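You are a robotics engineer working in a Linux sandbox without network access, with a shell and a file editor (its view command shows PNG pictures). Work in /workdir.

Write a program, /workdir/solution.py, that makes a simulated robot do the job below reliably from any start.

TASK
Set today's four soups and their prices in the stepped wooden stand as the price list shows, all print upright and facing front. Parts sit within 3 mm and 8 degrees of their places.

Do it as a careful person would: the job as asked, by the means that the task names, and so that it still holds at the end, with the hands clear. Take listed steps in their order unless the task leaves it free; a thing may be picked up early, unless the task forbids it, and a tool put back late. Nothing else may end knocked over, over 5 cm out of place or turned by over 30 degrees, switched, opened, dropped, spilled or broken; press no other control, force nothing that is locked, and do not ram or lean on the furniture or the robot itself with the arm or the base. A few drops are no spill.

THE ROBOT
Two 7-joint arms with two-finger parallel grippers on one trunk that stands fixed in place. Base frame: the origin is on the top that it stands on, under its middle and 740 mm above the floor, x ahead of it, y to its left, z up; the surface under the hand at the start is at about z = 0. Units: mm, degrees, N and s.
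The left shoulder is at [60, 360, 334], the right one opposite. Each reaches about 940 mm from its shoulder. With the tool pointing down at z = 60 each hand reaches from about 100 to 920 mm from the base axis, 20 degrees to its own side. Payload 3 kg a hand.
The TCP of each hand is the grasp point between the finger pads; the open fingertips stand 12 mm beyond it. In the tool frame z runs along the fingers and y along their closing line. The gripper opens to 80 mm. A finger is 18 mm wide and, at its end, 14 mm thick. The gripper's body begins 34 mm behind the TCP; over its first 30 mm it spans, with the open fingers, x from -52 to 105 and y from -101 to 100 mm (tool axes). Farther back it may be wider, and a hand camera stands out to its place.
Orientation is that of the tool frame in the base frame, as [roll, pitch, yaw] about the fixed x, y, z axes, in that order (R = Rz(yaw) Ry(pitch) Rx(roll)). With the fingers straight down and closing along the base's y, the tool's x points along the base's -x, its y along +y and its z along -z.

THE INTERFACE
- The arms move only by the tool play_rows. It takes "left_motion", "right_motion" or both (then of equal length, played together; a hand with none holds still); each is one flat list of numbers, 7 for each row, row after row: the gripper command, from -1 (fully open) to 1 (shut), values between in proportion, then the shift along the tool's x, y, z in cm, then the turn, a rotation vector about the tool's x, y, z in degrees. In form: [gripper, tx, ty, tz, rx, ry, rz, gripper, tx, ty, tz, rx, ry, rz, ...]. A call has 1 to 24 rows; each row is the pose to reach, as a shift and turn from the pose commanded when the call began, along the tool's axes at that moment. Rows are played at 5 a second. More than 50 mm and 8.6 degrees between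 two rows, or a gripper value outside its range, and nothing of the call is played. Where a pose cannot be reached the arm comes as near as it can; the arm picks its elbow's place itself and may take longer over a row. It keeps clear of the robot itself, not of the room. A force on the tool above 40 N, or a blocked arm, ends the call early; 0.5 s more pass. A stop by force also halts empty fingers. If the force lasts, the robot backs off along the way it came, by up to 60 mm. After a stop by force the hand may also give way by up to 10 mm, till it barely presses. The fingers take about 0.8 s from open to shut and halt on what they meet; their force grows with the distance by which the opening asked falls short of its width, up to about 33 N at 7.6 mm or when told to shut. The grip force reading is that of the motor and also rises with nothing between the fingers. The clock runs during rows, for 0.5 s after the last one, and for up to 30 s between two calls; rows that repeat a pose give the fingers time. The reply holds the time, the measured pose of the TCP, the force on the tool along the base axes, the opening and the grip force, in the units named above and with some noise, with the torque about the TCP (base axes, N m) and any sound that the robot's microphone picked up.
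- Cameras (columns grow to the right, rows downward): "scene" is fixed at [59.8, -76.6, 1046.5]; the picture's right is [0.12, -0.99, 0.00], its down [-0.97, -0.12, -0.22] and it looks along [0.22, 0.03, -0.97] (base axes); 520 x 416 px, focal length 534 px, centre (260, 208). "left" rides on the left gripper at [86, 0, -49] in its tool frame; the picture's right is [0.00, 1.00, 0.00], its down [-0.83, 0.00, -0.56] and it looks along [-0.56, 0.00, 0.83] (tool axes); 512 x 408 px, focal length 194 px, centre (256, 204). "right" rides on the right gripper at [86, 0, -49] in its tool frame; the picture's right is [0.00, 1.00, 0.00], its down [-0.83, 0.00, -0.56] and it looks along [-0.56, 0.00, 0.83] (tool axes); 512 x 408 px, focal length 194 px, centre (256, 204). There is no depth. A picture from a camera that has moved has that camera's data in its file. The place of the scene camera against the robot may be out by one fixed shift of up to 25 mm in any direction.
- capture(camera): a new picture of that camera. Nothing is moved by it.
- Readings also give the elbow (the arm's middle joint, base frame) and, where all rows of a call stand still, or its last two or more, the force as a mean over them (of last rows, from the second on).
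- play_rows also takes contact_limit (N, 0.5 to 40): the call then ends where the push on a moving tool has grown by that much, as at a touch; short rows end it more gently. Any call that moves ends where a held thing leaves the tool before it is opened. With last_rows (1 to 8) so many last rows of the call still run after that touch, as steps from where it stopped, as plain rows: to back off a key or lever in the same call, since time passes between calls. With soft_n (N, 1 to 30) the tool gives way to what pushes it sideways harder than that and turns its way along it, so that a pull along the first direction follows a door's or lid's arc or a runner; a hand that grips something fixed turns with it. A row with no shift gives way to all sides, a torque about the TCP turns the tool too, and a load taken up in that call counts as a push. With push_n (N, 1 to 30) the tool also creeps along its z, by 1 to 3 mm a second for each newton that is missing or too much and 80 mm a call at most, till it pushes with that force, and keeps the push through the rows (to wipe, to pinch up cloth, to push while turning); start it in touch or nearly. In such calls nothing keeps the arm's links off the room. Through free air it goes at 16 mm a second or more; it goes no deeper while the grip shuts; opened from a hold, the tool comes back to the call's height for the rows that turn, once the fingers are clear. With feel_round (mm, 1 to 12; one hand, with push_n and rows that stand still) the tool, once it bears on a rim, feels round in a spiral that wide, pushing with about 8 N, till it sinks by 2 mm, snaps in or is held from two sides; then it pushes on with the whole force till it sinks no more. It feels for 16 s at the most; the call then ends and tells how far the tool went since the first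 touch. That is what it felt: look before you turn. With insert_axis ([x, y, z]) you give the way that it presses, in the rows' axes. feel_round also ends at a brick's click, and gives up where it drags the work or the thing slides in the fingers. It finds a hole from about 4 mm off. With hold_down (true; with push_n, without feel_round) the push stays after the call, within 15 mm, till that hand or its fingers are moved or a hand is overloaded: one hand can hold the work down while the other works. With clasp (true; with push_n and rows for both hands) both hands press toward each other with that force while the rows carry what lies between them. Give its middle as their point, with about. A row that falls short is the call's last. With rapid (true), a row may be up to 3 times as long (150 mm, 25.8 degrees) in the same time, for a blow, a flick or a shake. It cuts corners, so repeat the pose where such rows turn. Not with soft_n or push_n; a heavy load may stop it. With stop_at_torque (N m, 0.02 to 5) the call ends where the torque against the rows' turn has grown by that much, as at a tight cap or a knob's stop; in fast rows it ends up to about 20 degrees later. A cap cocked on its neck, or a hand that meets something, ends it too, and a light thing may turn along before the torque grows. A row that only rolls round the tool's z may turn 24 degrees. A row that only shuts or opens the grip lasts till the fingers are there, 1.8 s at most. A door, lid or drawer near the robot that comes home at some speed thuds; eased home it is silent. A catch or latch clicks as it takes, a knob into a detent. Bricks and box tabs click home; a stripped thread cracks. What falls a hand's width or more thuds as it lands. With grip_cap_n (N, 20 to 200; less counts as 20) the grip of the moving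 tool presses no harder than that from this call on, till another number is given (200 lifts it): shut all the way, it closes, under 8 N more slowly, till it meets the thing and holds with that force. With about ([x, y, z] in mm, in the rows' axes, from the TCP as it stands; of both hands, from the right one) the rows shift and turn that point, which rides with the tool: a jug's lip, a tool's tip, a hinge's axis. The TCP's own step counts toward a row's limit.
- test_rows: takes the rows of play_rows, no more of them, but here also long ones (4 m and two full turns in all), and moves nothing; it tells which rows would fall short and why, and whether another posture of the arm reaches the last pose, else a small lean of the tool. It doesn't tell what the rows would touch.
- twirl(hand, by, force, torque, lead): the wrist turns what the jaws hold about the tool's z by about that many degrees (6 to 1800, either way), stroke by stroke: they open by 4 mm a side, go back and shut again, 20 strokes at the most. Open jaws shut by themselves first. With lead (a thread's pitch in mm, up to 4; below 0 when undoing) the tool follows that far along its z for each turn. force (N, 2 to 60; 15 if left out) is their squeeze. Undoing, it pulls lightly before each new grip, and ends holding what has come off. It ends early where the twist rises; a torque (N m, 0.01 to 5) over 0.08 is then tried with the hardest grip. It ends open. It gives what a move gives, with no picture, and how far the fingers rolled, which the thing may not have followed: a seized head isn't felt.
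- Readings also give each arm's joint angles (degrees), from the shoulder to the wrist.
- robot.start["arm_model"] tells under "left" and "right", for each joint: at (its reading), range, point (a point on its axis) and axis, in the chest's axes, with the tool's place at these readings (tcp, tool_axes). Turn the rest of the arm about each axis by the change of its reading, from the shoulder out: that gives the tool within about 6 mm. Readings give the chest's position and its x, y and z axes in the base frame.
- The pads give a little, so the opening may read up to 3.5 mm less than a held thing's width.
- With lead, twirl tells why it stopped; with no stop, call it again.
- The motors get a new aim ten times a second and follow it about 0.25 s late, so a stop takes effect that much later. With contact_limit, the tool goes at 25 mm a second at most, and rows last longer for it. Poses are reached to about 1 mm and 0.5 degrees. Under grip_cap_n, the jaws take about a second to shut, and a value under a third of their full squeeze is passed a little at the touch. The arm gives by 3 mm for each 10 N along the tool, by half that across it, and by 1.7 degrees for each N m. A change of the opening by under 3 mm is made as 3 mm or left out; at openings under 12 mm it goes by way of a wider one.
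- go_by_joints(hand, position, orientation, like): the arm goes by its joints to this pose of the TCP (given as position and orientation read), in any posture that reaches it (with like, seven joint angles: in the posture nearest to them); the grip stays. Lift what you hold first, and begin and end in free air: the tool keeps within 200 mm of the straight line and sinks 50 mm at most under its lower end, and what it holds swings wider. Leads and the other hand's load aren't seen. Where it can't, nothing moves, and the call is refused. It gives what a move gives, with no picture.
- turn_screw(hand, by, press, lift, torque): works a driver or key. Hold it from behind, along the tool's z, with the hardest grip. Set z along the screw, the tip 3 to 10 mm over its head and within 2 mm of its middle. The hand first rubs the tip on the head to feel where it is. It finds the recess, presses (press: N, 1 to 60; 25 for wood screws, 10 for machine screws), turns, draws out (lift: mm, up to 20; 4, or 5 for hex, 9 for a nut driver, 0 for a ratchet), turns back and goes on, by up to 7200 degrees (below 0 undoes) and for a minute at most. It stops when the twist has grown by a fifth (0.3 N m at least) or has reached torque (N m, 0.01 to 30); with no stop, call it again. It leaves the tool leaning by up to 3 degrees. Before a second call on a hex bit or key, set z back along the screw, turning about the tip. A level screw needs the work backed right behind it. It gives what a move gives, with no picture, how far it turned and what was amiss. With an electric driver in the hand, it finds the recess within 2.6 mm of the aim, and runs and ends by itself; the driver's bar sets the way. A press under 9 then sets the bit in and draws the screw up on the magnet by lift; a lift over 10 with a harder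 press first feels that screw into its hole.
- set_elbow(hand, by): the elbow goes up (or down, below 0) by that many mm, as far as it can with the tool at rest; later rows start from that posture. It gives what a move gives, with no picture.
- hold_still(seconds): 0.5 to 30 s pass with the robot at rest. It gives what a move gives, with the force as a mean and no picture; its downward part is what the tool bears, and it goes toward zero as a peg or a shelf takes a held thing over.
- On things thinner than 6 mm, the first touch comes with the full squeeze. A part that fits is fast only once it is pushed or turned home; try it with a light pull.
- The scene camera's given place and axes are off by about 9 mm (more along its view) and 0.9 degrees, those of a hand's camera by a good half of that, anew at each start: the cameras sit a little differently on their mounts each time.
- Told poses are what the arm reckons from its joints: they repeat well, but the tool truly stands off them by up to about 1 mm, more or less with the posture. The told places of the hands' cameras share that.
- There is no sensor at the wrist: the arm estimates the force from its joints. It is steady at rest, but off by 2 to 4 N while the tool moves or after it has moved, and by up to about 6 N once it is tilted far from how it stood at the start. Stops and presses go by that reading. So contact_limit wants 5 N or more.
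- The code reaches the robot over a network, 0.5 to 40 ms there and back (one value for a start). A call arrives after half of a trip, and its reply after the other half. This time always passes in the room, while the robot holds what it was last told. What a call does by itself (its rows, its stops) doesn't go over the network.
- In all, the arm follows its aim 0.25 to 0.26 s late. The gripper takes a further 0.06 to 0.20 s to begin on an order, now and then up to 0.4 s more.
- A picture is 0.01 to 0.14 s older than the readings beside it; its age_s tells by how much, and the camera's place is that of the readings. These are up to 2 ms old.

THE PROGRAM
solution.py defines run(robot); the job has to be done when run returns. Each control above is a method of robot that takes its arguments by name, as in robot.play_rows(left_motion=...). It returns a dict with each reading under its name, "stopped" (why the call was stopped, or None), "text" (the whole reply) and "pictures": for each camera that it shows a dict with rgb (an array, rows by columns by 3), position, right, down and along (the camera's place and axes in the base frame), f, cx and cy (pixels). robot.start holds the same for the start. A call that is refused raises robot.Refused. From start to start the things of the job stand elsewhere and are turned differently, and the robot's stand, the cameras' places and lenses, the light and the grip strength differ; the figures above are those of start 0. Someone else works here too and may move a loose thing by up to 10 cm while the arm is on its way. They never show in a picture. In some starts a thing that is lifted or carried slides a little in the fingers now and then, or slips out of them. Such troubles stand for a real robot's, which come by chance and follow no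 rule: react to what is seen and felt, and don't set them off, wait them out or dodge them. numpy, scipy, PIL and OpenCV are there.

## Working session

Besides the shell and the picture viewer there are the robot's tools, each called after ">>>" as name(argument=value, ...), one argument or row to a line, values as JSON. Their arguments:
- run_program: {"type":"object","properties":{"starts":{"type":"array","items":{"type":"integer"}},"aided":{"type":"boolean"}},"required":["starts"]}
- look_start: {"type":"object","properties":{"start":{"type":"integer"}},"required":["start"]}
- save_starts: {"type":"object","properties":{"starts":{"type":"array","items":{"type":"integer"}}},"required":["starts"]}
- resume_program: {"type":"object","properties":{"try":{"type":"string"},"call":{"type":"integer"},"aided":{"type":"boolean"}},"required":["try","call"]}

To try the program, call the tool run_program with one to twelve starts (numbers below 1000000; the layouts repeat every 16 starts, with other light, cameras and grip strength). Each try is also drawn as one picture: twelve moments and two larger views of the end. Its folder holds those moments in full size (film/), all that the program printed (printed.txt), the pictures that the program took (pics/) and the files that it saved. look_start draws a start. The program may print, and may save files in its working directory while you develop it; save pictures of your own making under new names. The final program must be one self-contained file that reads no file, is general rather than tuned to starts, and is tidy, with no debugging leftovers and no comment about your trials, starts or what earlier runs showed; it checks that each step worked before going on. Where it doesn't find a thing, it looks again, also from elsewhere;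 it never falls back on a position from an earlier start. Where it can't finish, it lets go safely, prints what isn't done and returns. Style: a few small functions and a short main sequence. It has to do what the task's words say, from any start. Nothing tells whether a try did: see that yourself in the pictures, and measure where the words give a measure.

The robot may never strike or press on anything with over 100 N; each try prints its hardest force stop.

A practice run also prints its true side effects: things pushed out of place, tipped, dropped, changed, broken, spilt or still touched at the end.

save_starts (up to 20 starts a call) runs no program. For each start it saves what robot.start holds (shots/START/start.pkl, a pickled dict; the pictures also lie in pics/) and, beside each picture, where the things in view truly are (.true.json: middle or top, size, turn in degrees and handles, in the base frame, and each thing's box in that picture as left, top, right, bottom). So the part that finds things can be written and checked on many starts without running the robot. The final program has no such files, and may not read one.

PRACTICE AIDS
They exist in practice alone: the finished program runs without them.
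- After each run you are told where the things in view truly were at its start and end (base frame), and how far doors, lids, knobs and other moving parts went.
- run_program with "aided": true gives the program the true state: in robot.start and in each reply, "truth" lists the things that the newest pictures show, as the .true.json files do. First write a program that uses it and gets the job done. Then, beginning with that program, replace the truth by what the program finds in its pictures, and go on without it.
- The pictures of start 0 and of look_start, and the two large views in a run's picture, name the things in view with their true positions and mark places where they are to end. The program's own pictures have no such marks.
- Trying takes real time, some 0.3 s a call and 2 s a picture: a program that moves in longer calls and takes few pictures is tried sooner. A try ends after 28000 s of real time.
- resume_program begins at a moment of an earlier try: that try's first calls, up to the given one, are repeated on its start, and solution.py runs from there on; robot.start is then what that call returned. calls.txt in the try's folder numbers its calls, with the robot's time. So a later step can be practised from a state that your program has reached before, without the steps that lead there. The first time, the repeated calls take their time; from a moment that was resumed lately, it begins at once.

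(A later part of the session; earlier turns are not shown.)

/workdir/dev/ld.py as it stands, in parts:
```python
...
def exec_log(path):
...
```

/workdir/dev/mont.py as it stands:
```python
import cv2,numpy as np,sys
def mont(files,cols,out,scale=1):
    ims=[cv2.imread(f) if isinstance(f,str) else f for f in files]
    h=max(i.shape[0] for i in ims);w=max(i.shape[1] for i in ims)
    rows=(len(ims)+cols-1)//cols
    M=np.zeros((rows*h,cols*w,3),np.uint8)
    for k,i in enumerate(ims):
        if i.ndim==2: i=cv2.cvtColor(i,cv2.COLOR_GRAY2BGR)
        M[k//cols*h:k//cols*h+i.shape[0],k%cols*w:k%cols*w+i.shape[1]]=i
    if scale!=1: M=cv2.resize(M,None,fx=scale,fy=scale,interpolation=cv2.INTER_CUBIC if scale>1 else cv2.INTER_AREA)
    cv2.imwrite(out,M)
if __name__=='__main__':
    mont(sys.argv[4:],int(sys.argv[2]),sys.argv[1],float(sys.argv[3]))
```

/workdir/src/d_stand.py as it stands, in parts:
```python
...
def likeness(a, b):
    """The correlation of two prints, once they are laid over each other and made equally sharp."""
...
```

```bash
cd /workdir; cat > dev/t120.py <<'E'
from ld import *
d,rig,w,view=exec_log('/workdir/runs/033_start132')
for i,s in enumerate(d['states']):
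    if s['kind']=='survey':
        print(i,s['kind'],s['n'],s['placed'])
        if i<14:
          for bar,P,sh,pr,st in s['parts']:
            print('   ',int(bar),P[:3,3].round(),P[2,:3].round(1),round(np.degrees(np.arctan2(P[1,0],P[0,0]))),sh.round(2), [ (k,round(float(likeness(x,pr)),3)) for k,x in w.wanted.items() if pr is not None and (k[1]==0)==bar and likeness(x,pr)>(0.8 if bar else 0.97)][:2])
E
cd dev; python t120.py 2>&1 | cut -c1-170 | head -120
```

```text
1 survey 71 []
    1 [475. -22.  18.] [-0. -0.  1.] 76 [0.74 0.98 0.   0.98] [((1, 0), 0.909)]
    1 [453. 252.  18.] [-0.  0.  1.] 96 [1.  1.  0.  1.4] [((3, 0), 0.927)]
    1 [175. 206.  18.] [ 0. -0.  1.] 143 [1.01 1.01 0.   0.91] [((2, 0), 0.942)]
    1 [334. 205.  18.] [-0. -0.  1.] -90 [0.85 0.85 0.   0.52] []
    1 [270. 237.  18.] [-0. -0.  1.] 99 [1.22 1.22 0.   1.12] [((0, 0), 0.987)]
    0 [ 451. -509.   18.] [ 0. -0.  1.] 38 [1.13 1.13 0.   0.88] [((0, 2), 0.996), ((0, 4), 0.995)]
    0 [ 388. -535.   18.] [-0.  0.  1.] -134 [0.98 1.1  0.   1.1 ] [((1, 2), 0.994), ((2, 2), 0.979)]
    0 [ 342. -251.   18.] [0. 0. 1.] -62 [0.87 0.87 0.   1.12] [((0, 3), 0.971), ((1, 3), 0.974)]
    0 [ 346. -429.   18.] [-0.  0.  1.] -89 [0.92 1.32 0.   1.41] []
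    0 [ 185. -295.   18.] [-0. -0.  1.] -61 [0.53 0.86 0.   0.96] [((1, 1), 0.986), ((3, 1), 0.987)]
    0 [ 291. -320.   18.] [0. 0. 1.] -85 [0.66 0.87 0.   1.2 ] []
    0 [ 465. -232.   18.] [-0.  0.  1.] -87 [1.03 1.27 0.   1.14] [((0, 2), 0.986), ((0, 4), 0.986)]
    0 [ 256. -490.   18.] [-0. -0.  1.] -86 [0.81 0.81 0.   1.51] [((0, 2), 0.994), ((0, 4), 0.992)]
    0 [ 340. -371.   18.] [-0. -0.  1.] 138 [1.03 1.03 0.   1.12] [((0, 2), 0.994), ((0, 4), 0.992)]
    0 [ 449. -356.   18.] [-0.  0.  1.] -122 [0.94 0.94 0.   1.36] [((3, 2), 0.983)]
    0 [ 491. -347.   18.] [ 0. -0.  1.] 132 [1.14 1.14 0.   1.41] [((0, 2), 0.992), ((0, 4), 0.99)]
    0 [ 293. -386.   18.] [-0.  0.  1.] -142 [1.16 1.16 0.   0.97] [((1, 1), 0.995), ((3, 1), 0.995)]
    0 [ 541. -310.   18.] [0. 0. 1.] -62 [1.22 1.22 0.   1.24] [((0, 3), 0.996), ((1, 3), 0.996)]
    0 [ 145. -529.   18.] [-0. -0.  1.] 2 [1.26 1.26 0.   1.26] [((0, 2), 0.996), ((0, 4), 0.995)]
    0 [ 132. -459.   18.] [ 0. -0.  1.] -166 [0.88 0.96 0.   1.13] [((2, 2), 0.986)]
    0 [ 265. -270.   18.] [-0. -0.  1.] -179 [0.93 0.93 0.   1.89] [((0, 3), 0.975), ((1, 3), 0.977)]
3 survey 82 []
    1 [475. -22.  18.] [-0. -0.  1.] 76 [0.74 0.98 0.   0.98] [((1, 0), 0.909)]
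    1 [452. 250.  18.] [-0.  0.  1.] 95 [1.  1.  0.  1.4] [((3, 0), 0.927)]
    1 [175. 205.  18.] [ 0. -0.  1.] 142 [1.01 1.01 0.   0.91] [((2, 0), 0.942)]
    1 [334. 204.  18.] [-0. -0.  1.] -90 [0.85 0.85 0.   0.52] []
    1 [270. 236.  18.] [-0. -0.  1.] 98 [1.22 1.22 0.   1.12] [((0, 0), 0.987)]
    0 [ 453. -510.   18.] [-0. -0.  1.] 37 [1.13 1.13 0.   1.05] [((0, 2), 0.996), ((0, 4), 0.995)]
    0 [ 389. -536.   18.] [-0.  0.  1.] -129 [0.98 1.1  0.   1.18] [((1, 2), 0.994), ((2, 2), 0.979)]
    0 [ 343. -251.   18.] [0. 0. 1.] -65 [0.87 0.87 0.   1.12] [((0, 3), 0.971), ((1, 3), 0.974)]
    0 [ 346. -430.   18.] [-0.  0.  1.] -90 [0.92 1.32 0.   1.41] []
    0 [ 184. -294.   18.] [-0. -0.  1.] -60 [0.53 0.86 0.   0.96] [((1, 1), 0.986), ((3, 1), 0.987)]
    0 [ 290. -319.   18.] [0. 0. 1.] -89 [0.66 0.87 0.   1.2 ] []
    0 [ 464. -231.   18.] [-0.  0.  1.] -87 [1.03 1.27 0.   1.14] [((0, 2), 0.986), ((0, 4), 0.986)]
    0 [ 255. -490.   18.] [-0. -0.  1.] -89 [0.81 0.81 0.   1.51] [((0, 2), 0.994), ((0, 4), 0.992)]
    0 [ 340. -372.   18.] [-0. -0.  1.] 137 [1.03 1.03 0.   1.12] [((0, 2), 0.994), ((0, 4), 0.992)]
    0 [ 449. -355.   18.] [-0.  0.  1.] -119 [0.94 0.94 0.   1.36] [((3, 2), 0.983)]
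    0 [ 492. -346.   18.] [ 0. -0.  1.] 129 [1.14 1.14 0.   1.41] [((0, 2), 0.992), ((0, 4), 0.99)]
    0 [ 293. -386.   18.] [-0.  0.  1.] -144 [1.16 1.16 0.   1.15] [((1, 1), 0.995), ((3, 1), 0.995)]
    0 [ 541. -310.   18.] [0. 0. 1.] -64 [1.22 1.22 0.   1.24] [((0, 3), 0.996), ((1, 3), 0.996)]
    0 [ 145. -530.   18.] [-0. -0.  1.] 3 [1.26 1.26 0.   1.26] [((0, 2), 0.996), ((0, 4), 0.995)]
    0 [ 265. -269.   18.] [-0. -0.  1.] 180 [0.93 0.93 0.   1.89] [((0, 3), 0.975), ((1, 3), 0.977)]
    0 [ 313. -558.   18.] [-0.  0.  1.] 168 [1.18 1.18 0.   0.51] [((1, 2), 0.974), ((2, 2), 0.995)]
5 survey 94 []
    1 [475. -22.  18.] [-0. -0.  1.] 76 [0.74 0.98 0.   0.98] [((1, 0), 0.909)]
    1 [452. 250.  18.] [-0.  0.  1.] 95 [1.  1.  0.  1.4] [((3, 0), 0.927)]
    1 [175. 205.  18.] [ 0. -0.  1.] 142 [1.01 1.01 0.   0.91] [((2, 0), 0.942)]
    1 [333. 204.  18.] [-0. -0.  1.] -90 [0.85 0.85 0.   0.52] []
    1 [270. 236.  18.] [-0.  0.  1.] 98 [1.22 1.22 0.   1.12] [((0, 0), 0.987)]
    0 [ 453. -510.   18.] [-0. -0.  1.] 37 [1.13 1.13 0.   1.05] [((0, 2), 0.996), ((0, 4), 0.995)]
    0 [ 388. -537.   18.] [-0.  0.  1.] -130 [0.98 1.1  0.   1.18] [((1, 2), 0.994), ((2, 2), 0.979)]
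    0 [ 343. -251.   18.] [0. 0. 1.] -63 [0.87 0.87 0.   1.12] [((0, 3), 0.971), ((1, 3), 0.974)]
    0 [ 346. -430.   18.] [-0.  0.  1.] -91 [0.92 1.32 0.   1.41] []
    0 [ 290. -320.   18.] [0. 0. 1.] -88 [0.66 0.87 0.   1.2 ] []
    0 [ 464. -231.   18.] [-0.  0.  1.] -89 [1.03 1.27 0.   1.14] [((0, 2), 0.986), ((0, 4), 0.986)]
    0 [ 256. -490.   18.] [-0. -0.  1.] -92 [0.81 0.81 0.   1.51] [((0, 2), 0.994), ((0, 4), 0.992)]
    0 [ 340. -372.   18.] [-0. -0.  1.] 137 [1.03 1.03 0.   1.12] [((0, 2), 0.994), ((0, 4), 0.992)]
    0 [ 449. -356.   18.] [-0.  0.  1.] -121 [0.94 0.94 0.   1.36] [((3, 2), 0.983)]
    0 [ 491. -346.   18.] [-0. -0.  1.] 132 [1.14 1.14 0.   1.41] [((0, 2), 0.992), ((0, 4), 0.99)]
    0 [ 293. -386.   18.] [-0.  0.  1.] -144 [1.16 1.16 0.   1.15] [((1, 1), 0.995), ((3, 1), 0.995)]
    0 [ 541. -310.   18.] [-0.  0.  1.] -61 [1.22 1.22 0.   1.24] [((0, 3), 0.996), ((1, 3), 0.996)]
    0 [ 145. -530.   18.] [-0. -0.  1.] 2 [1.26 1.26 0.   1.26] [((0, 2), 0.996), ((0, 4), 0.995)]
    0 [ 265. -270.   18.] [-0. -0.  1.] 180 [0.93 0.93 0.   1.89] [((0, 3), 0.975), ((1, 3), 0.977)]
    0 [ 312. -559.   18.] [-0. -0.  1.] 169 [1.18 1.18 0.   0.51] [((1, 2), 0.974), ((2, 2), 0.995)]
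    0 [ 390. -318.   18.] [-0.  0.  1.] -3 [1.06 1.06 0.   0.98] [((1, 1), 0.994), ((3, 1), 0.994)]
10 survey 162 [(0, 0), (0, 2), (0, 3), (0, 4), (1, 2), (1, 1), (1, 0)]
    1 [451. 251.  18.] [-0.  0.  1.] 96 [1.  1.  0.  1.4] [((3, 0), 0.927)]
    1 [175. 205.  18.] [0. 0. 1.] 142 [1.01 1.01 0.   0.91] [((2, 0), 0.942)]
    1 [333. 205.  18.] [-0. -0.  1.] -90 [0.85 0.85 0.   0.55] []
    0 [ 343. -251.   18.] [-0.  0.  1.] -61 [0.87 0.87 0.   1.45] [((0, 3), 0.971), ((1, 3), 0.974)]
    0 [ 346. -429.   18.] [-0. -0.  1.] -89 [0.92 1.32 0.   1.41] []
    0 [ 465. -232.   18.] [-0.  0.  1.] -89 [1.03 1.27 0.   1.14] [((0, 2), 0.986), ((0, 4), 0.986)]
    0 [ 340. -371.   18.] [-0. -0.  1.] 137 [1.03 1.03 0.   1.27] [((0, 2), 0.994), ((0, 4), 0.992)]
    0 [ 450. -355.   18.] [-0.  0.  1.] -119 [0.94 0.94 0.   1.36] [((3, 2), 0.983)]
    0 [ 144. -530.   18.] [-0. -0.  1.] 3 [1.26 1.26 0.   1.26] [((0, 2), 0.996), ((0, 4), 0.995)]
    0 [ 312. -558.   18.] [-0.  0.  1.] 173 [1.18 1.18 0.   0.51] [((1, 2), 0.974), ((2, 2), 0.995)]
    0 [ 390. -318.   18.] [-0.  0.  1.] -9 [1.06 1.06 0.   1.17] [((1, 1), 0.994), ((3, 1), 0.994)]
    0 [ 250. -350.   18.] [0. 0. 1.] -145 [0.97 0.97 0.   1.2 ] []
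    0 [ 314. -310.   18.] [-0. -0.  1.] -122 [0.84 1.16 0.   1.06] [((0, 3), 0.99), ((1, 3), 0.99)]
    0 [ 452. -510.   18.] [ 0. -0.  1.] 42 [1.1  1.1  0.   1.38] [((0, 2), 0.996), ((0, 4), 0.995)]
15 survey 193 [(0, 0), (0, 2), (0, 3), (0, 4), (1, 2), (1, 1), (1, 0), (1, 4)]
20 survey 222 [(0, 0), (0, 2), (0, 3), (0, 4), (1, 2), (1, 1), (1, 0), (1, 4)]
25 survey 255 [(0, 0), (0, 2), (0, 3), (0, 4), (1, 2), (1, 1), (1, 0), (1, 4)]
30 survey 283 [(0, 0), (0, 2), (0, 3), (0, 4), (1, 2), (1, 1), (1, 0), (1, 4)]
35 survey 318 [(0, 0), (0, 2), (0, 3), (0, 4), (1, 2), (1, 1), (1, 0), (1, 4)]
40 survey 379 [(0, 0), (0, 2), (0, 3), (0, 4), (1, 2), (1, 1), (1, 0), (1, 4), (2, 2), (2, 3), (2, 4), (2, 0), (3, 2), (3, 1), (3, 3), (3, 4), (3, 0)]
45 survey 408 [(0, 0), (0, 2), (0, 3), (0, 4), (1, 2), (1, 1), (1, 0), (1, 4), (2, 2), (2, 3), (2, 4), (2, 0), (3, 2), (3, 1), (3, 3), (3, 4), (3, 0)]
```

View /workdir/runs/033_start132/film.png

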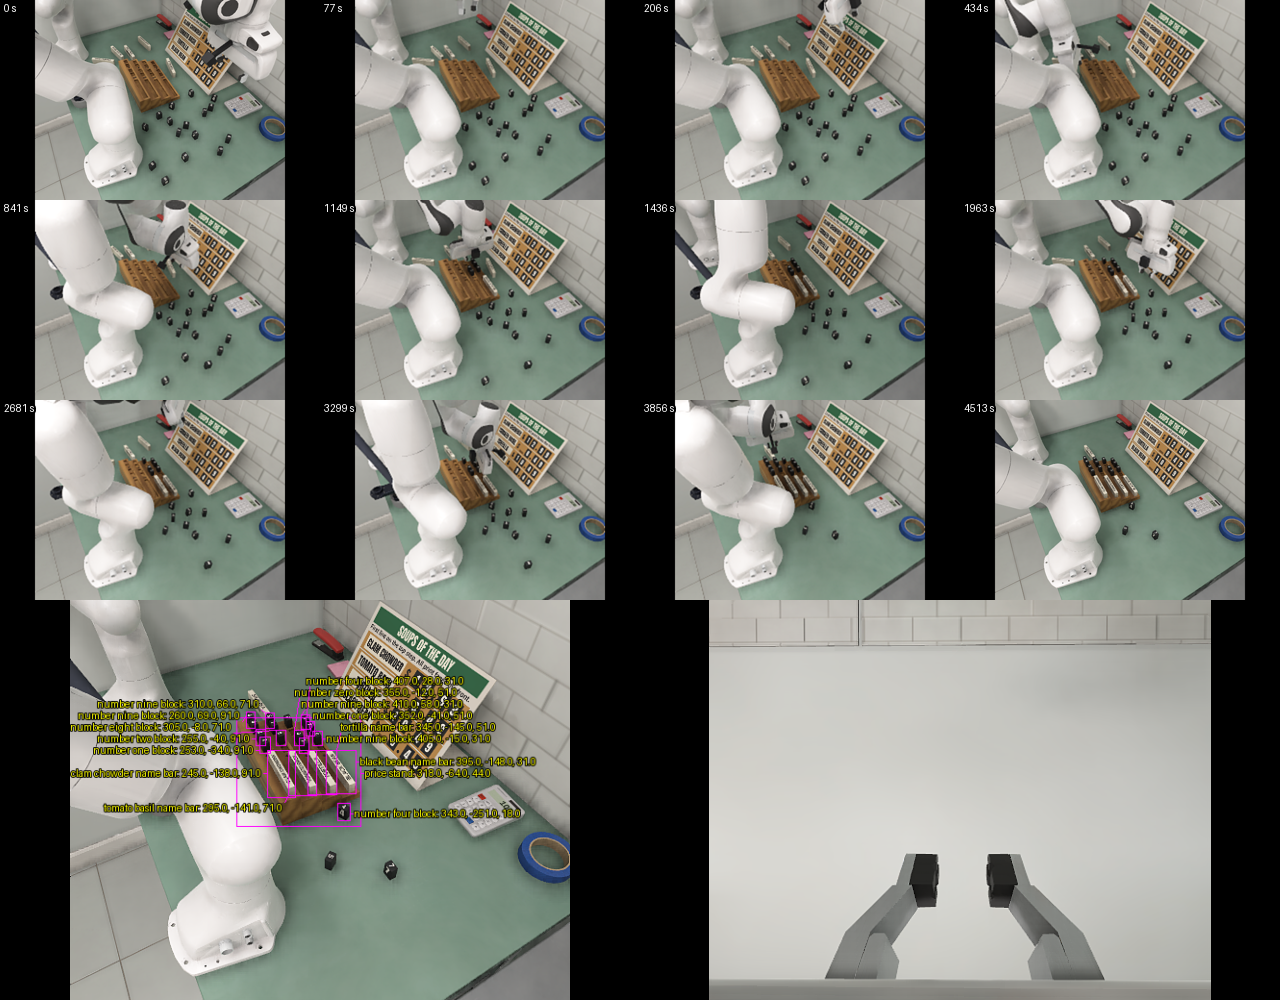

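```bash
cd /workdir; grep -n "def likeness" -B32 -A22 src/*.py | cut -c1-170; grep -n "def read_list" -A22 src/*.py | cut -c1-170; ls -la runs/03[0-3]*/log.pkl runs/02[5-9]*/log.pkl | awk '{print $5/1e6, $9}' | head -50; df -h /workdir | tail -1
```

```text
src/d_stand.py-88-            wanted[step, place] = glyph(ink(view.patch(field, half)))
src/d_stand.py-89-    return wanted
src/d_stand.py-90-
src/d_stand.py-91-
src/d_stand.py-92-def is_name(patch):
src/d_stand.py-93-    return patch.shape[1] > 2 * patch.shape[0]
src/d_stand.py-94-
src/d_stand.py-95-
src/d_stand.py-96-def ink(patch):
src/d_stand.py-97-    """How much each pixel stands out of its row: dark for a name, bright for a digit."""
src/d_stand.py-98-    ground = cv2.morphologyEx(patch, cv2.MORPH_CLOSE if is_name(patch) else cv2.MORPH_OPEN, np.ones((1, 61)))
src/d_stand.py-99-    return np.abs(patch - ground) / (ground if is_name(patch) else patch.max() + 0.15)
src/d_stand.py-100-
src/d_stand.py-101-
src/d_stand.py-102-def extent(profile, gap):
src/d_stand.py-103-    """The middle and the length of the longest stretch in which a profile is high, but for short gaps."""
src/d_stand.py-104-    high = np.flatnonzero(profile >= 0.35 * np.percentile(profile, 95))
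src/d_stand.py-105-    run = max(np.split(high, np.flatnonzero(np.diff(high) > gap) + 1), key=len)
src/d_stand.py-106-    return (run[0] + run[-1]) / 2, run[-1] - run[0] + 1
src/d_stand.py-107-
src/d_stand.py-108-
src/d_stand.py-109-def glyph(inked):
src/d_stand.py-110-    """Print cut out by its own middle and size, so that prints of any size can be compared."""
src/d_stand.py-111-    inked = np.maximum(inked - np.percentile(inked, 8, axis=0), 0)
src/d_stand.py-112-    inked = np.float32(np.minimum(inked / (np.percentile(inked, 98) + 1e-6), 1))
src/d_stand.py-113-    gaps = (20, 1) if is_name(inked) else (1, 1)
src/d_stand.py-114-    middle, lengths = np.transpose([extent(np.percentile(inked, 92, axis=axis), gaps[axis]) for axis in (0, 1)])
src/d_stand.py-115-    size, steps = ((160, 24), lengths / (144, 19)) if is_name(inked) else ((24, 32), lengths[[1, 1]] / 26)
src/d_stand.py-116-    cut = np.c_[np.diag(steps), middle - steps * (np.array(size) - 1) / 2]
src/d_stand.py-117-    return cv2.warpAffine(inked, cut, size, flags=cv2.INTER_LINEAR | cv2.WARP_INVERSE_MAP)
src/d_stand.py-118-
src/d_stand.py-119-
src/d_stand.py:120:def likeness(a, b):
src/d_stand.py-121-    """The correlation of two prints, once they are laid over each other and made equally sharp."""
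src/d_stand.py-122-    if a.shape != b.shape:
src/d_stand.py-123-        return 0.0
src/d_stand.py-124-    warp = np.eye(2, 3, dtype=np.float32)
src/d_stand.py-125-    try:
src/d_stand.py-126-        warp = cv2.findTransformECC(a, b, warp, cv2.MOTION_AFFINE, (cv2.TERM_CRITERIA_COUNT, 20, 0), None, 5)[1]
src/d_stand.py-127-    except cv2.error:
src/d_stand.py-128-        pass
src/d_stand.py-129-    if np.abs(warp[:, :2] - np.eye(2)).max() < 0.27:
src/d_stand.py-130-        b = cv2.warpAffine(b, warp, a.shape[::-1], flags=cv2.INTER_LINEAR | cv2.WARP_INVERSE_MAP)
src/d_stand.py-131-    return max(np.corrcoef(blur(a, one).ravel(), blur(b, other).ravel())[0, 1]
src/d_stand.py-132-               for one, other in ((0.5, 0.5), (1, 0.5), (1.5, 0.5), (0.5, 1), (0.5, 1.5)))
src/d_stand.py:82:def read_list(view, board):
src/d_stand.py-83-    """The print that belongs in each pocket, by step and place; an orange field stays empty."""
src/d_stand.py-84-    wanted = {}
src/d_stand.py-85-    for (step, y), (place, x) in itertools.product(enumerate(LINE_Y), enumerate(FIELD_X)):
src/d_stand.py-86-        field, half = board @ shift(x, y), (13, 17.5) if place else (80, 17.5)
src/d_stand.py-87-        if np.median(view.flattened(view.green, field, -np.array(half), half[1] / 4, (6, 9))) > -0.7:
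src/d_stand.py-88-            wanted[step, place] = glyph(ink(view.patch(field, half)))
src/d_stand.py-89-    return wanted
src/d_stand.py-90-
src/d_stand.py-91-
src/d_stand.py-92-def is_name(patch):
src/d_stand.py-93-    return patch.shape[1] > 2 * patch.shape[0]
src/d_stand.py-94-
src/d_stand.py-95-
src/d_stand.py-96-def ink(patch):
src/d_stand.py-97-    """How much each pixel stands out of its row: dark for a name, bright for a digit."""
src/d_stand.py-98-    ground = cv2.morphologyEx(patch, cv2.MORPH_CLOSE if is_name(patch) else cv2.MORPH_OPEN, np.ones((1, 61)))
src/d_stand.py-99-    return np.abs(patch - ground) / (ground if is_name(patch) else patch.max() + 0.15)
src/d_stand.py-100-
src/d_stand.py-101-
src/d_stand.py-102-def extent(profile, gap):
src/d_stand.py-103-    """The middle and the length of the longest stretch in which a profile is high, but for short gaps."""
src/d_stand.py-104-    high = np.flatnonzero(profile >= 0.35 * np.percentile(profile, 95))
124.51 runs/025_start0/log.pkl
128.483 runs/025_start1/log.pkl
117.581 runs/025_start10/log.pkl
123.839 runs/025_start12/log.pkl
92.4147 runs/025_start14/log.pkl
99.3181 runs/025_start2/log.pkl
132.174 runs/025_start3/log.pkl
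146.512 runs/025_start6/log.pkl
74.0651 runs/025_start8/log.pkl
125.052 runs/025_start9/log.pkl
334.196 runs/030_start13/log.pkl
134.429 runs/030_start7/log.pkl
286.239 runs/031_start107/log.pkl
185.471 runs/031_start110/log.pkl
246.268 runs/031_start96/log.pkl
125.988 runs/031_start97/log.pkl
248.933 runs/031_start98/log.pkl
158.163 runs/031_start99/log.pkl
18.5706 runs/032_start112/log.pkl
151.109 runs/032_start113/log.pkl
104.008 runs/032_start115/log.pkl
154.917 runs/032_start117/log.pkl
99.5373 runs/032_start119/log.pkl
97.6676 runs/032_start120/log.pkl
196.719 runs/032_start121/log.pkl
119.217 runs/032_start123/log.pkl
109.709 runs/032_start124/log.pkl
138.572 runs/032_start125/log.pkl
137.662 runs/032_start127/log.pkl
113.623 runs/033_start128/log.pkl
105.967 runs/033_start130/log.pkl
278.007 runs/033_start132/log.pkl
221.803 runs/033_start134/log.pkl
203.934 runs/033_start137/log.pkl
97.0439 runs/033_start138/log.pkl
101.686 runs/033_start141/log.pkl
88.1645 runs/033_start142/log.pkl
/dev/vda        252G   12G   70G  15% /
```

```bash
cd /workdir; grep -v -E "inspect|aim|seated|insert|wiggled" runs/033_start137/notes.txt | cut -c1-200 | head -150
```

```text
 464  47 c237 !!NoWay no free way for the left arm [290, 236, 142] look_around/look_around/survey/read_parts/look/travel
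 551  57 c285 !!NoWay no free way for the left arm look_around/look_around/survey/read_parts/look/travel
 565  58 c289 survey parts 21 placed 0 matched 18 of 18 clutter 39 unread 1 lying cpu 183
 565  58 c289 relay right [498.5, 170.2, 18.0] [0.0, 0.0, 1.0] [180.0, -105.0, 18.0] 133.54 26.44
 606  59 c296 take 0.78 [-1.1, 0.1, 5.1] [54.0, 38.0, 2.0, 90.0, -30.0, 59.0, -65.0]
 614  59 c301 gripped 16 16.0 16.0 [0.4, 0.0, 0.1, 0.0, -0.0, 0.1]
 627  59 c308 set [0.5, -0.3, -0.0]
 634  60 c314 stands True [2.1, 0.3, -0.0, -0.0, 0.0, 7.6]
 634  60 c314 relay right [209.6, 204.2, 18.0] [-0.0, 0.0, 1.0] [425.0, -315.0, 18.0] 299.14 16.7
 652  61 c322 take 1.0 [0.1, -0.2, -0.3] [78.0, 7.0, 0.0, 140.0, -28.0, 35.0, -152.0]
 663  61 c329 gripped 16 16.0 25.32 [0.3, -0.4, 0.2, 0.0, 0.0, 0.2]
 680  61 c338 set [-0.3, 0.3, 0.3]
 687  62 c344 stands True [-0.2, -4.3, -0.0, 0.0, 0.0, 0.2]
 692  63 c348 relay right [154.6, 282.5, 18.0] [-0.0, 0.0, 1.0] [180.0, 175.0, 18.0] 529.19 128.6
 701  64 c353 take 0.61 [0.7, 0.8, 1.1] [36.0, 31.0, 41.0, 123.0, 2.0, 10.0, -66.0]
 703  64 c356 !!NoWay the right arm cannot go down here [153, 272, 162] persevere/work/fill_next/relay/take/lower
 703  64 c356 relay right [154.6, 282.5, 18.0] [-0.0, 0.0, 1.0] [180.0, 175.0, 18.0] 637.01 136.03
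 710  65 c360 take 0.64 [0.4, 0.8, 1.6] [51.0, 27.0, 25.0, 121.0, 1.0, 15.0, -61.0]
 713  65 c363 !!NoWay the right arm cannot go down here [159, 266, 155] persevere/work/fill_next/relay/take/lower
 713  65 c363 relay right [154.6, 282.5, 18.0] [-0.0, 0.0, 1.0] [390.0, -105.0, 18.0] 557.79 57.19
 724  66 c367 take 0.9 [-1.2, -0.4, 1.0] [51.0, 22.0, 34.0, 138.0, 27.0, -13.0, -44.0]
 728  66 c370 !!NoWay the right arm cannot go down here [155, 217, 74] persevere/work/fill_next/relay/take/lower
 730  66 c371 == (0, 4) left [195.8, -294.6] 322.66 1.0
 745  67 c379 take 0.92 [0.7, -0.3, 7.5] [15.0, 52.0, 60.0, 115.0, 7.0, 12.0, 102.0]
 756  67 c386 gripped 16 16.0 16.0 [-0.6, 0.4, -0.2, -0.3, 0.1, -0.2]
 783  70 c409 relay left [73.6, -77.4, 18.0] [0.0, 0.0, 1.0] [180.0, -35.0, 18.0] 150.28 20.34
 795  71 c417 take 0.77 [0.0, 0.2, -5.5] [62.0, 6.0, 18.0, 139.0, 6.0, 59.0, -166.0]
 806  71 c424 gripped 24 24.0 24.0 [-0.2, -0.1, 0.6, 0.6, 0.0, -0.1]
 818  71 c431 set [-0.8, -0.1, -0.2]
 825  72 c437 stands True [-0.1, -0.9, -0.0, -0.0, 0.0, 3.6]
 836  73 c444 relay right [99.8, 77.8, 18.0] [0.0, 0.0, 1.0] [285.0, -315.0, 18.0] 222.04 62.81
 850  74 c451 take 0.83 [0.0, -0.7, -0.6] [73.0, 13.0, 5.0, 128.0, 2.0, 73.0, 4.0]
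 861  74 c458 gripped 24 24.0 24.0 [-0.8, -0.3, -0.0, 0.2, -0.1, -0.3]
 876  74 c466 set [-0.5, -0.1, -1.1]
 882  75 c472 stands True [0.9, -1.3, -0.0, 0.0, -0.0, -1.1]
 886  76 c475 == (0, 3) left [286.1, -314.3] 70.91 1.0
 900  77 c482 take 1.0 [-0.4, 0.3, 1.5] [40.0, 49.0, 42.0, 85.0, -36.0, 60.0, 12.0]
 908  77 c487 gripped 16 16.0 16.0 [-0.3, 0.3, -0.3, 0.2, -0.1, 0.1]
 933  80 c509 relay left [259.1, -171.4, 18.0] [-0.0, 0.0, 1.0] [285.0, -315.0, 18.0] 84.34 27.29
 941  81 c513 take 0.88 [-0.3, 0.3, 3.0] [63.0, 15.0, 6.0, 132.0, 0.0, 20.0, -9.0]
 950  81 c518 gripped 24 24.0 24.0 [-0.1, -0.3, 0.0, 0.0, -0.2, 0.0]
 963  81 c525 set [0.2, -0.2, -0.0]
 970  82 c531 stands True [-0.1, -0.8, -0.0, -0.0, 0.0, -1.6]
 970  82 c531 == (0, 2) left [284.3, -315.5] 82.81 0.98
 975  83 c535 take 0.88 [-0.0, 0.8, 4.0] [50.0, 46.0, 24.0, 80.0, -20.0, 58.0, -151.0]
 986  83 c542 gripped 16 16.0 16.0 [0.2, -0.2, 0.1, 0.4, 0.2, -0.2]
1008  86 c562 == (0, 0) left [433.5, 538.2] 83.32 0.97
1018  87 c569 take 1.0 [0.4, 0.7, 0.1] [-18.0, -3.0, -7.0, 154.0, -1.0, 30.0, 117.0]
1026  87 c574 gripped 16 16.0 16.0 [0.1, 0.0, 0.2, -0.2, 0.0, 0.2]
1029  87 c576 !!Trouble a part slipped out of the fingers [434, 538, 120] deliver/take/visit/slide/call
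1148  99 c628 !!NoWay no free way for the right arm look_around/look_around/survey/cover/look/travel
1164 100 c633 survey parts 18 placed 3 matched 15 of 15 clutter 37 unread 1 lying [454.0, 565.1, 8.0, -0.0, -1.0, 0.0] cpu 301
1164 100 c633 relay left [454.0, 565.1, 8.0] [-0.0, -1.0, 0.0] [425.0, 455.0, 8.0] 113.15 72.04
1202 101 c639 take 1.0 [0.2, 0.0, 0.0] [-25.0, 3.0, -2.0, 148.0, 1.0, 29.0, -54.0]
1211 101 c644 gripped 36 36.0 36.0 [0.0, 0.6, 0.3, -0.0, 0.2, -0.4]
1226 101 c652 set [0.2, 0.6, -0.3]
1232 102 c658 stands True [-0.3, 0.0, 0.3, -0.0, 0.2, 0.0]
1235 103 c661 relay left [425.2, 454.9, 8.0] [-0.0, -1.0, -0.0] [425.0, 455.0, 8.0] 111.91 71.94
1253 104 c666 take 0.99 [0.1, 0.0, 0.0] [-13.0, -6.0, -2.0, 160.0, -0.0, 26.0, -160.0]
1262 104 c671 gripped 36 36.0 36.0 [-0.1, 0.2, -0.1, -0.1, 0.1, 0.4]
1272 104 c677 !!Trouble a part slipped out of the fingers [426, 456, 28] fill_next/relay/set_down/lower/slide/call
1420 118 c741 survey parts 18 placed 3 matched 15 of 15 clutter 32 unread 1 lying [427.1, 449.2, 8.0, 0.0, -1.0, 0.0] cpu 398
1420 118 c741 relay left [427.1, 449.2, 8.0] [0.0, -1.0, 0.0] [425.0, 455.0, 8.0] 112.36 72.62
1454 119 c745 take 0.99 [0.0, 0.0, -0.0] [-15.0, -6.0, 2.0, 160.0, 1.0, 26.0, 18.0]
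1463 119 c750 gripped 36 36.0 36.0 [-0.1, 0.2, 0.0, 0.2, 0.0, -0.3]
1479 119 c758 set [0.6, 0.6, -0.2]
1487 120 c765 stands True [-0.8, 0.0, 0.6, -0.0, -0.1, -0.0]
1492 121 c770 relay left [424.7, 454.1, 8.0] [0.0, -1.0, -0.0] [425.0, 455.0, 8.0] 112.85 72.7
1513 122 c777 take 1.0 [-0.3, 0.0, 0.0] [-16.0, -6.0, 1.0, 161.0, 0.0, 26.0, 77.0]
1522 122 c782 gripped 36 36.0 36.0 [0.1, 0.1, -0.2, 0.1, -0.3, 0.1]
1537 122 c790 set [0.0, -0.1, 0.3]
1544 123 c796 stands True [0.1, 0.0, -0.9, -0.0, 0.2, 0.0]
1549 124 c800 relay left [424.8, 454.3, 8.0] [0.0, -1.0, -0.0] [425.0, 455.0, 8.0] 112.76 72.66
1566 125 c806 take 1.0 [-0.2, 0.0, 0.0] [-14.0, -6.0, -1.0, 160.0, -0.0, 26.0, -43.0]
1574 125 c811 gripped 36 36.0 36.0 [0.1, -0.3, 0.8, 0.0, -0.1, -0.3]
1577 125 c813 !!Misfit the fingers did not get a part free [425, 455, 41] run/persevere/work/fill_next/relay/take
1726 139 c881 survey parts 18 placed 3 matched 15 of 15 clutter 35 unread 1 lying [424.5, 454.3, 8.0, -0.0, -1.0, -0.0] cpu 488
1726 139 c881 relay left [424.5, 454.3, 8.0] [-0.0, -1.0, -0.0] [425.0, 455.0, 8.0] 142.75 73.79
1761 140 c885 take 1.0 [-0.7, 0.0, 0.0] [10.0, -4.0, -23.0, 154.0, -15.0, 39.0, -30.0]
1769 140 c890 gripped 36 36.0 36.0 [0.0, -0.0, -0.0, -0.0, 0.1, 0.1]
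1782 140 c897 set [-0.5, 0.6, -0.2]
1788 141 c903 stands True [1.7, 0.0, -0.2, 0.0, -0.1, -0.0]
1799 142 c909 relay left [426.4, 455.7, 8.0] [0.0, -1.0, -0.0] [425.0, 455.0, 8.0] 112.03 72.3
1821 143 c916 take 0.99 [0.3, 0.0, -0.0] [-9.0, -6.0, -6.0, 160.0, -1.0, 26.0, -163.0]
1830 143 c921 gripped 36 36.0 36.0 [-0.4, 0.5, 0.2, 0.2, 0.1, 0.2]
1846 143 c929 set [-0.1, -0.3, 0.0]
1855 144 c936 stands True [-0.3, 0.0, 1.0, 0.0, 0.1, 0.0]
1866 145 c942 relay left [425.6, 454.2, 8.0] [0.0, -1.0, -0.0] [425.0, 455.0, 8.0] 112.24 72.26
1888 146 c949 take 1.0 [-0.5, 0.0, 0.0] [-7.0, -6.0, -7.0, 160.0, -2.0, 26.0, -162.0]
1896 146 c954 gripped 36 36.0 36.0 [0.2, -0.7, 0.5, 0.1, 0.0, -0.2]
1907 146 c960 set [0.6, 0.4, -0.7]
1916 147 c967 stands True [-0.5, 0.0, 0.2, -0.0, -0.1, 0.0]
1920 148 c971 relay left [425.5, 455.2, 8.0] [0.0, -1.0, 0.0] [425.0, 455.0, 8.0] 112.19 72.3
1934 149 c976 take 1.0 [0.8, 0.0, -0.0] [-14.0, -6.0, -1.0, 160.0, -0.0, 26.0, -164.0]
1942 149 c981 gripped 36 36.0 36.0 [-0.1, -0.3, 0.9, -0.0, 0.0, 0.0]
1959 149 c989 set [-0.4, -0.7, -0.6]
1966 150 c995 stands True [-1.2, 0.0, 1.4, -0.0, -0.1, 0.0]
1977 151 c1001 relay left [426.6, 454.3, 8.0] [0.0, -1.0, -0.0] [425.0, 455.0, 8.0] 112.19 72.38
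1999 152 c1008 take 1.0 [0.5, 0.0, -0.0] [-7.0, -6.0, -8.0, 160.0, -2.0, 26.0, -162.0]
2007 152 c1013 gripped 36 36.0 36.0 [-0.1, -0.6, -0.5, -0.2, 0.3, -0.1]
2027 152 c1023 set [0.1, -0.3, 0.5]
2034 153 c1030 stands True [0.2, 0.0, 0.3, 0.0, -0.3, -0.0]
2038 154 c1033 relay left [425.2, 454.8, 8.0] [0.0, -1.0, 0.0] [425.0, 455.0, 8.0] 112.54 72.56
2053 155 c1039 take 1.0 [-0.2, 0.0, 0.0] [-6.0, -6.0, -9.0, 160.0, -2.0, 26.0, -102.0]
2062 155 c1044 gripped 36 36.0 36.0 [-0.1, 0.0, 0.2, 0.1, -0.3, -0.2]
2075 155 c1051 set [0.4, -0.2, -0.3]
2083 156 c1058 stands True [0.1, 0.0, 0.1, -0.0, -0.0, 0.0]
2094 157 c1065 relay left [425.0, 454.7, 8.0] [0.0, -1.0, -0.0] [425.0, 455.0, 8.0] 112.63 72.59
2116 158 c1072 take 1.0 [0.1, 0.0, -0.0] [-10.0, -6.0, -5.0, 160.0, -1.0, 25.0, 18.0]
2124 158 c1077 gripped 36 36.0 36.0 [-0.6, 0.2, -0.3, 0.2, -0.0, 0.2]
2135 158 c1083 set [-0.1, -0.5, -0.2]
2142 159 c1089 stands True [-1.0, 0.0, 1.1, 0.0, 0.0, 0.0]
2152 160 c1095 relay left [426.2, 454.5, 8.0] [0.0, -1.0, 0.0] [425.0, 455.0, 8.0] 112.43 72.57
2175 161 c1102 take 0.99 [-0.3, 0.0, 0.0] [-8.0, -6.0, -7.0, 160.0, -1.0, 25.0, -162.0]
2184 161 c1107 gripped 36 36.0 36.0 [0.2, 0.4, 0.4, 0.2, 0.4, -0.0]
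2195 161 c1113 set [0.0, 0.5, 0.3]
2202 162 c1119 stands True [-0.3, 0.0, 0.4, -0.0, 0.2, 0.0]
2337 176 c1179 survey parts 18 placed 3 matched 15 of 15 clutter 37 unread 1 lying [424.5, 454.1, 8.0, 0.0, -1.0, 0.0] cpu 633
2337 176 c1179 relay left [424.5, 454.1, 8.0] [0.0, -1.0, 0.0] [425.0, 455.0, 8.0] 112.61 72.43
2380 177 c1186 take 1.0 [1.5, 0.0, -0.0] [-9.0, -6.0, -6.0, 160.0, -1.0, 26.0, -163.0]
2389 177 c1191 gripped 36 36.0 36.0 [-0.2, 0.1, 0.1, 0.2, 0.1, -0.1]
2400 177 c1197 set [0.3, 0.3, 0.2]
2406 178 c1203 stands True [0.2, 0.0, -0.3, -0.0, 0.4, -0.0]
2409 179 c1206 relay left [425.1, 454.9, 8.0] [0.0, -1.0, 0.0] [425.0, 455.0, 8.0] 112.22 72.23
2423 180 c1211 take 0.99 [0.0, 0.0, -0.0] [-13.0, -6.0, -2.0, 160.0, -0.0, 26.0, -163.0]
2432 180 c1216 gripped 36 36.0 36.0 [-0.5, -0.1, -0.7, 0.0, 0.0, -0.2]
2443 180 c1222 set [0.3, 0.3, 0.5]
2451 181 c1229 stands True [-0.6, 0.0, -0.4, -0.0, -0.2, 0.0]
2462 182 c1235 relay left [424.6, 454.1, 8.0] [-0.0, -1.0, -0.0] [425.0, 455.0, 8.0] 112.54 72.39
2485 183 c1242 take 0.97 [-0.7, 0.0, 0.0] [-10.0, -6.0, -5.0, 160.0, -2.0, 26.0, -162.0]
2493 183 c1247 gripped 36 36.0 36.0 [-0.4, -0.1, 0.3, -0.2, -0.0, -0.3]
2504 183 c1253 set [0.2, -0.3, -0.1]
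2513 184 c1260 stands True [0.5, 0.0, -0.1, 0.0, -0.3, -0.0]
2524 185 c1266 relay left [424.5, 454.7, 8.0] [-0.0, -1.0, -0.0] [425.0, 455.0, 8.0] 112.67 72.56
2546 186 c1273 take 1.0 [-0.8, 0.0, 0.0] [-9.0, -6.0, -6.0, 160.0, -2.0, 26.0, -162.0]
2554 186 c1278 gripped 36 36.0 36.0 [0.5, 0.1, 0.0, 0.0, 0.0, 0.2]
2565 186 c1284 set [0.5, 0.2, 0.1]
2574 187 c1291 stands True [-0.0, 0.0, 0.1, 0.0, -0.0, -0.0]
2578 188 c1295 relay left [425.1, 455.1, 8.0] [0.0, -1.0, 0.0] [425.0, 455.0, 8.0] 112.57 72.58
2596 189 c1301 take 1.0 [-0.4, 0.0, 0.0] [-13.0, -6.0, -1.0, 160.0, -0.0, 26.0, 17.0]
2604 189 c1306 gripped 36 36.0 36.0 [0.3, 0.1, 0.6, 0.0, -0.1, -0.1]
2617 189 c1313 set [0.1, 0.2, -0.4]
2625 190 c1320 stands True [-0.5, 0.0, 0.2, -0.0, -0.0, 0.0]
2628 191 c1323 relay left [424.7, 454.7, 8.0] [0.0, -1.0, 0.0] [425.0, 455.0, 8.0] 112.72 72.63
2643 192 c1329 take 1.0 [-0.8, 0.0, 0.0] [-7.0, -6.0, -8.0, 161.0, -2.0, 25.0, -102.0]
2652 192 c1334 gripped 0 36.0 36.0 [-0.6, 0.2, 0.0, -0.3, 0.3, 0.1]
2653 192 c1335 !!Misfit the fingers did not get a part free [424, 456, 15] run/persevere/work/fill_next/relay/take
2799 206 c1399 survey parts 18 placed 3 matched 15 of 15 clutter 36 unread 1 lying [452.3, 551.4, 8.0, -0.0, -1.0, -0.0] cpu 766
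2799 206 c1399 relay left [452.3, 551.4, 8.0] [-0.0, -1.0, -0.0] [425.0, 455.0, 8.0] 113.81 72.53
2833 207 c1403 take 1.0 [0.6, 0.0, -0.0] [-18.0, 2.0, -8.0, 150.0, 1.0, 28.0, 65.0]
```

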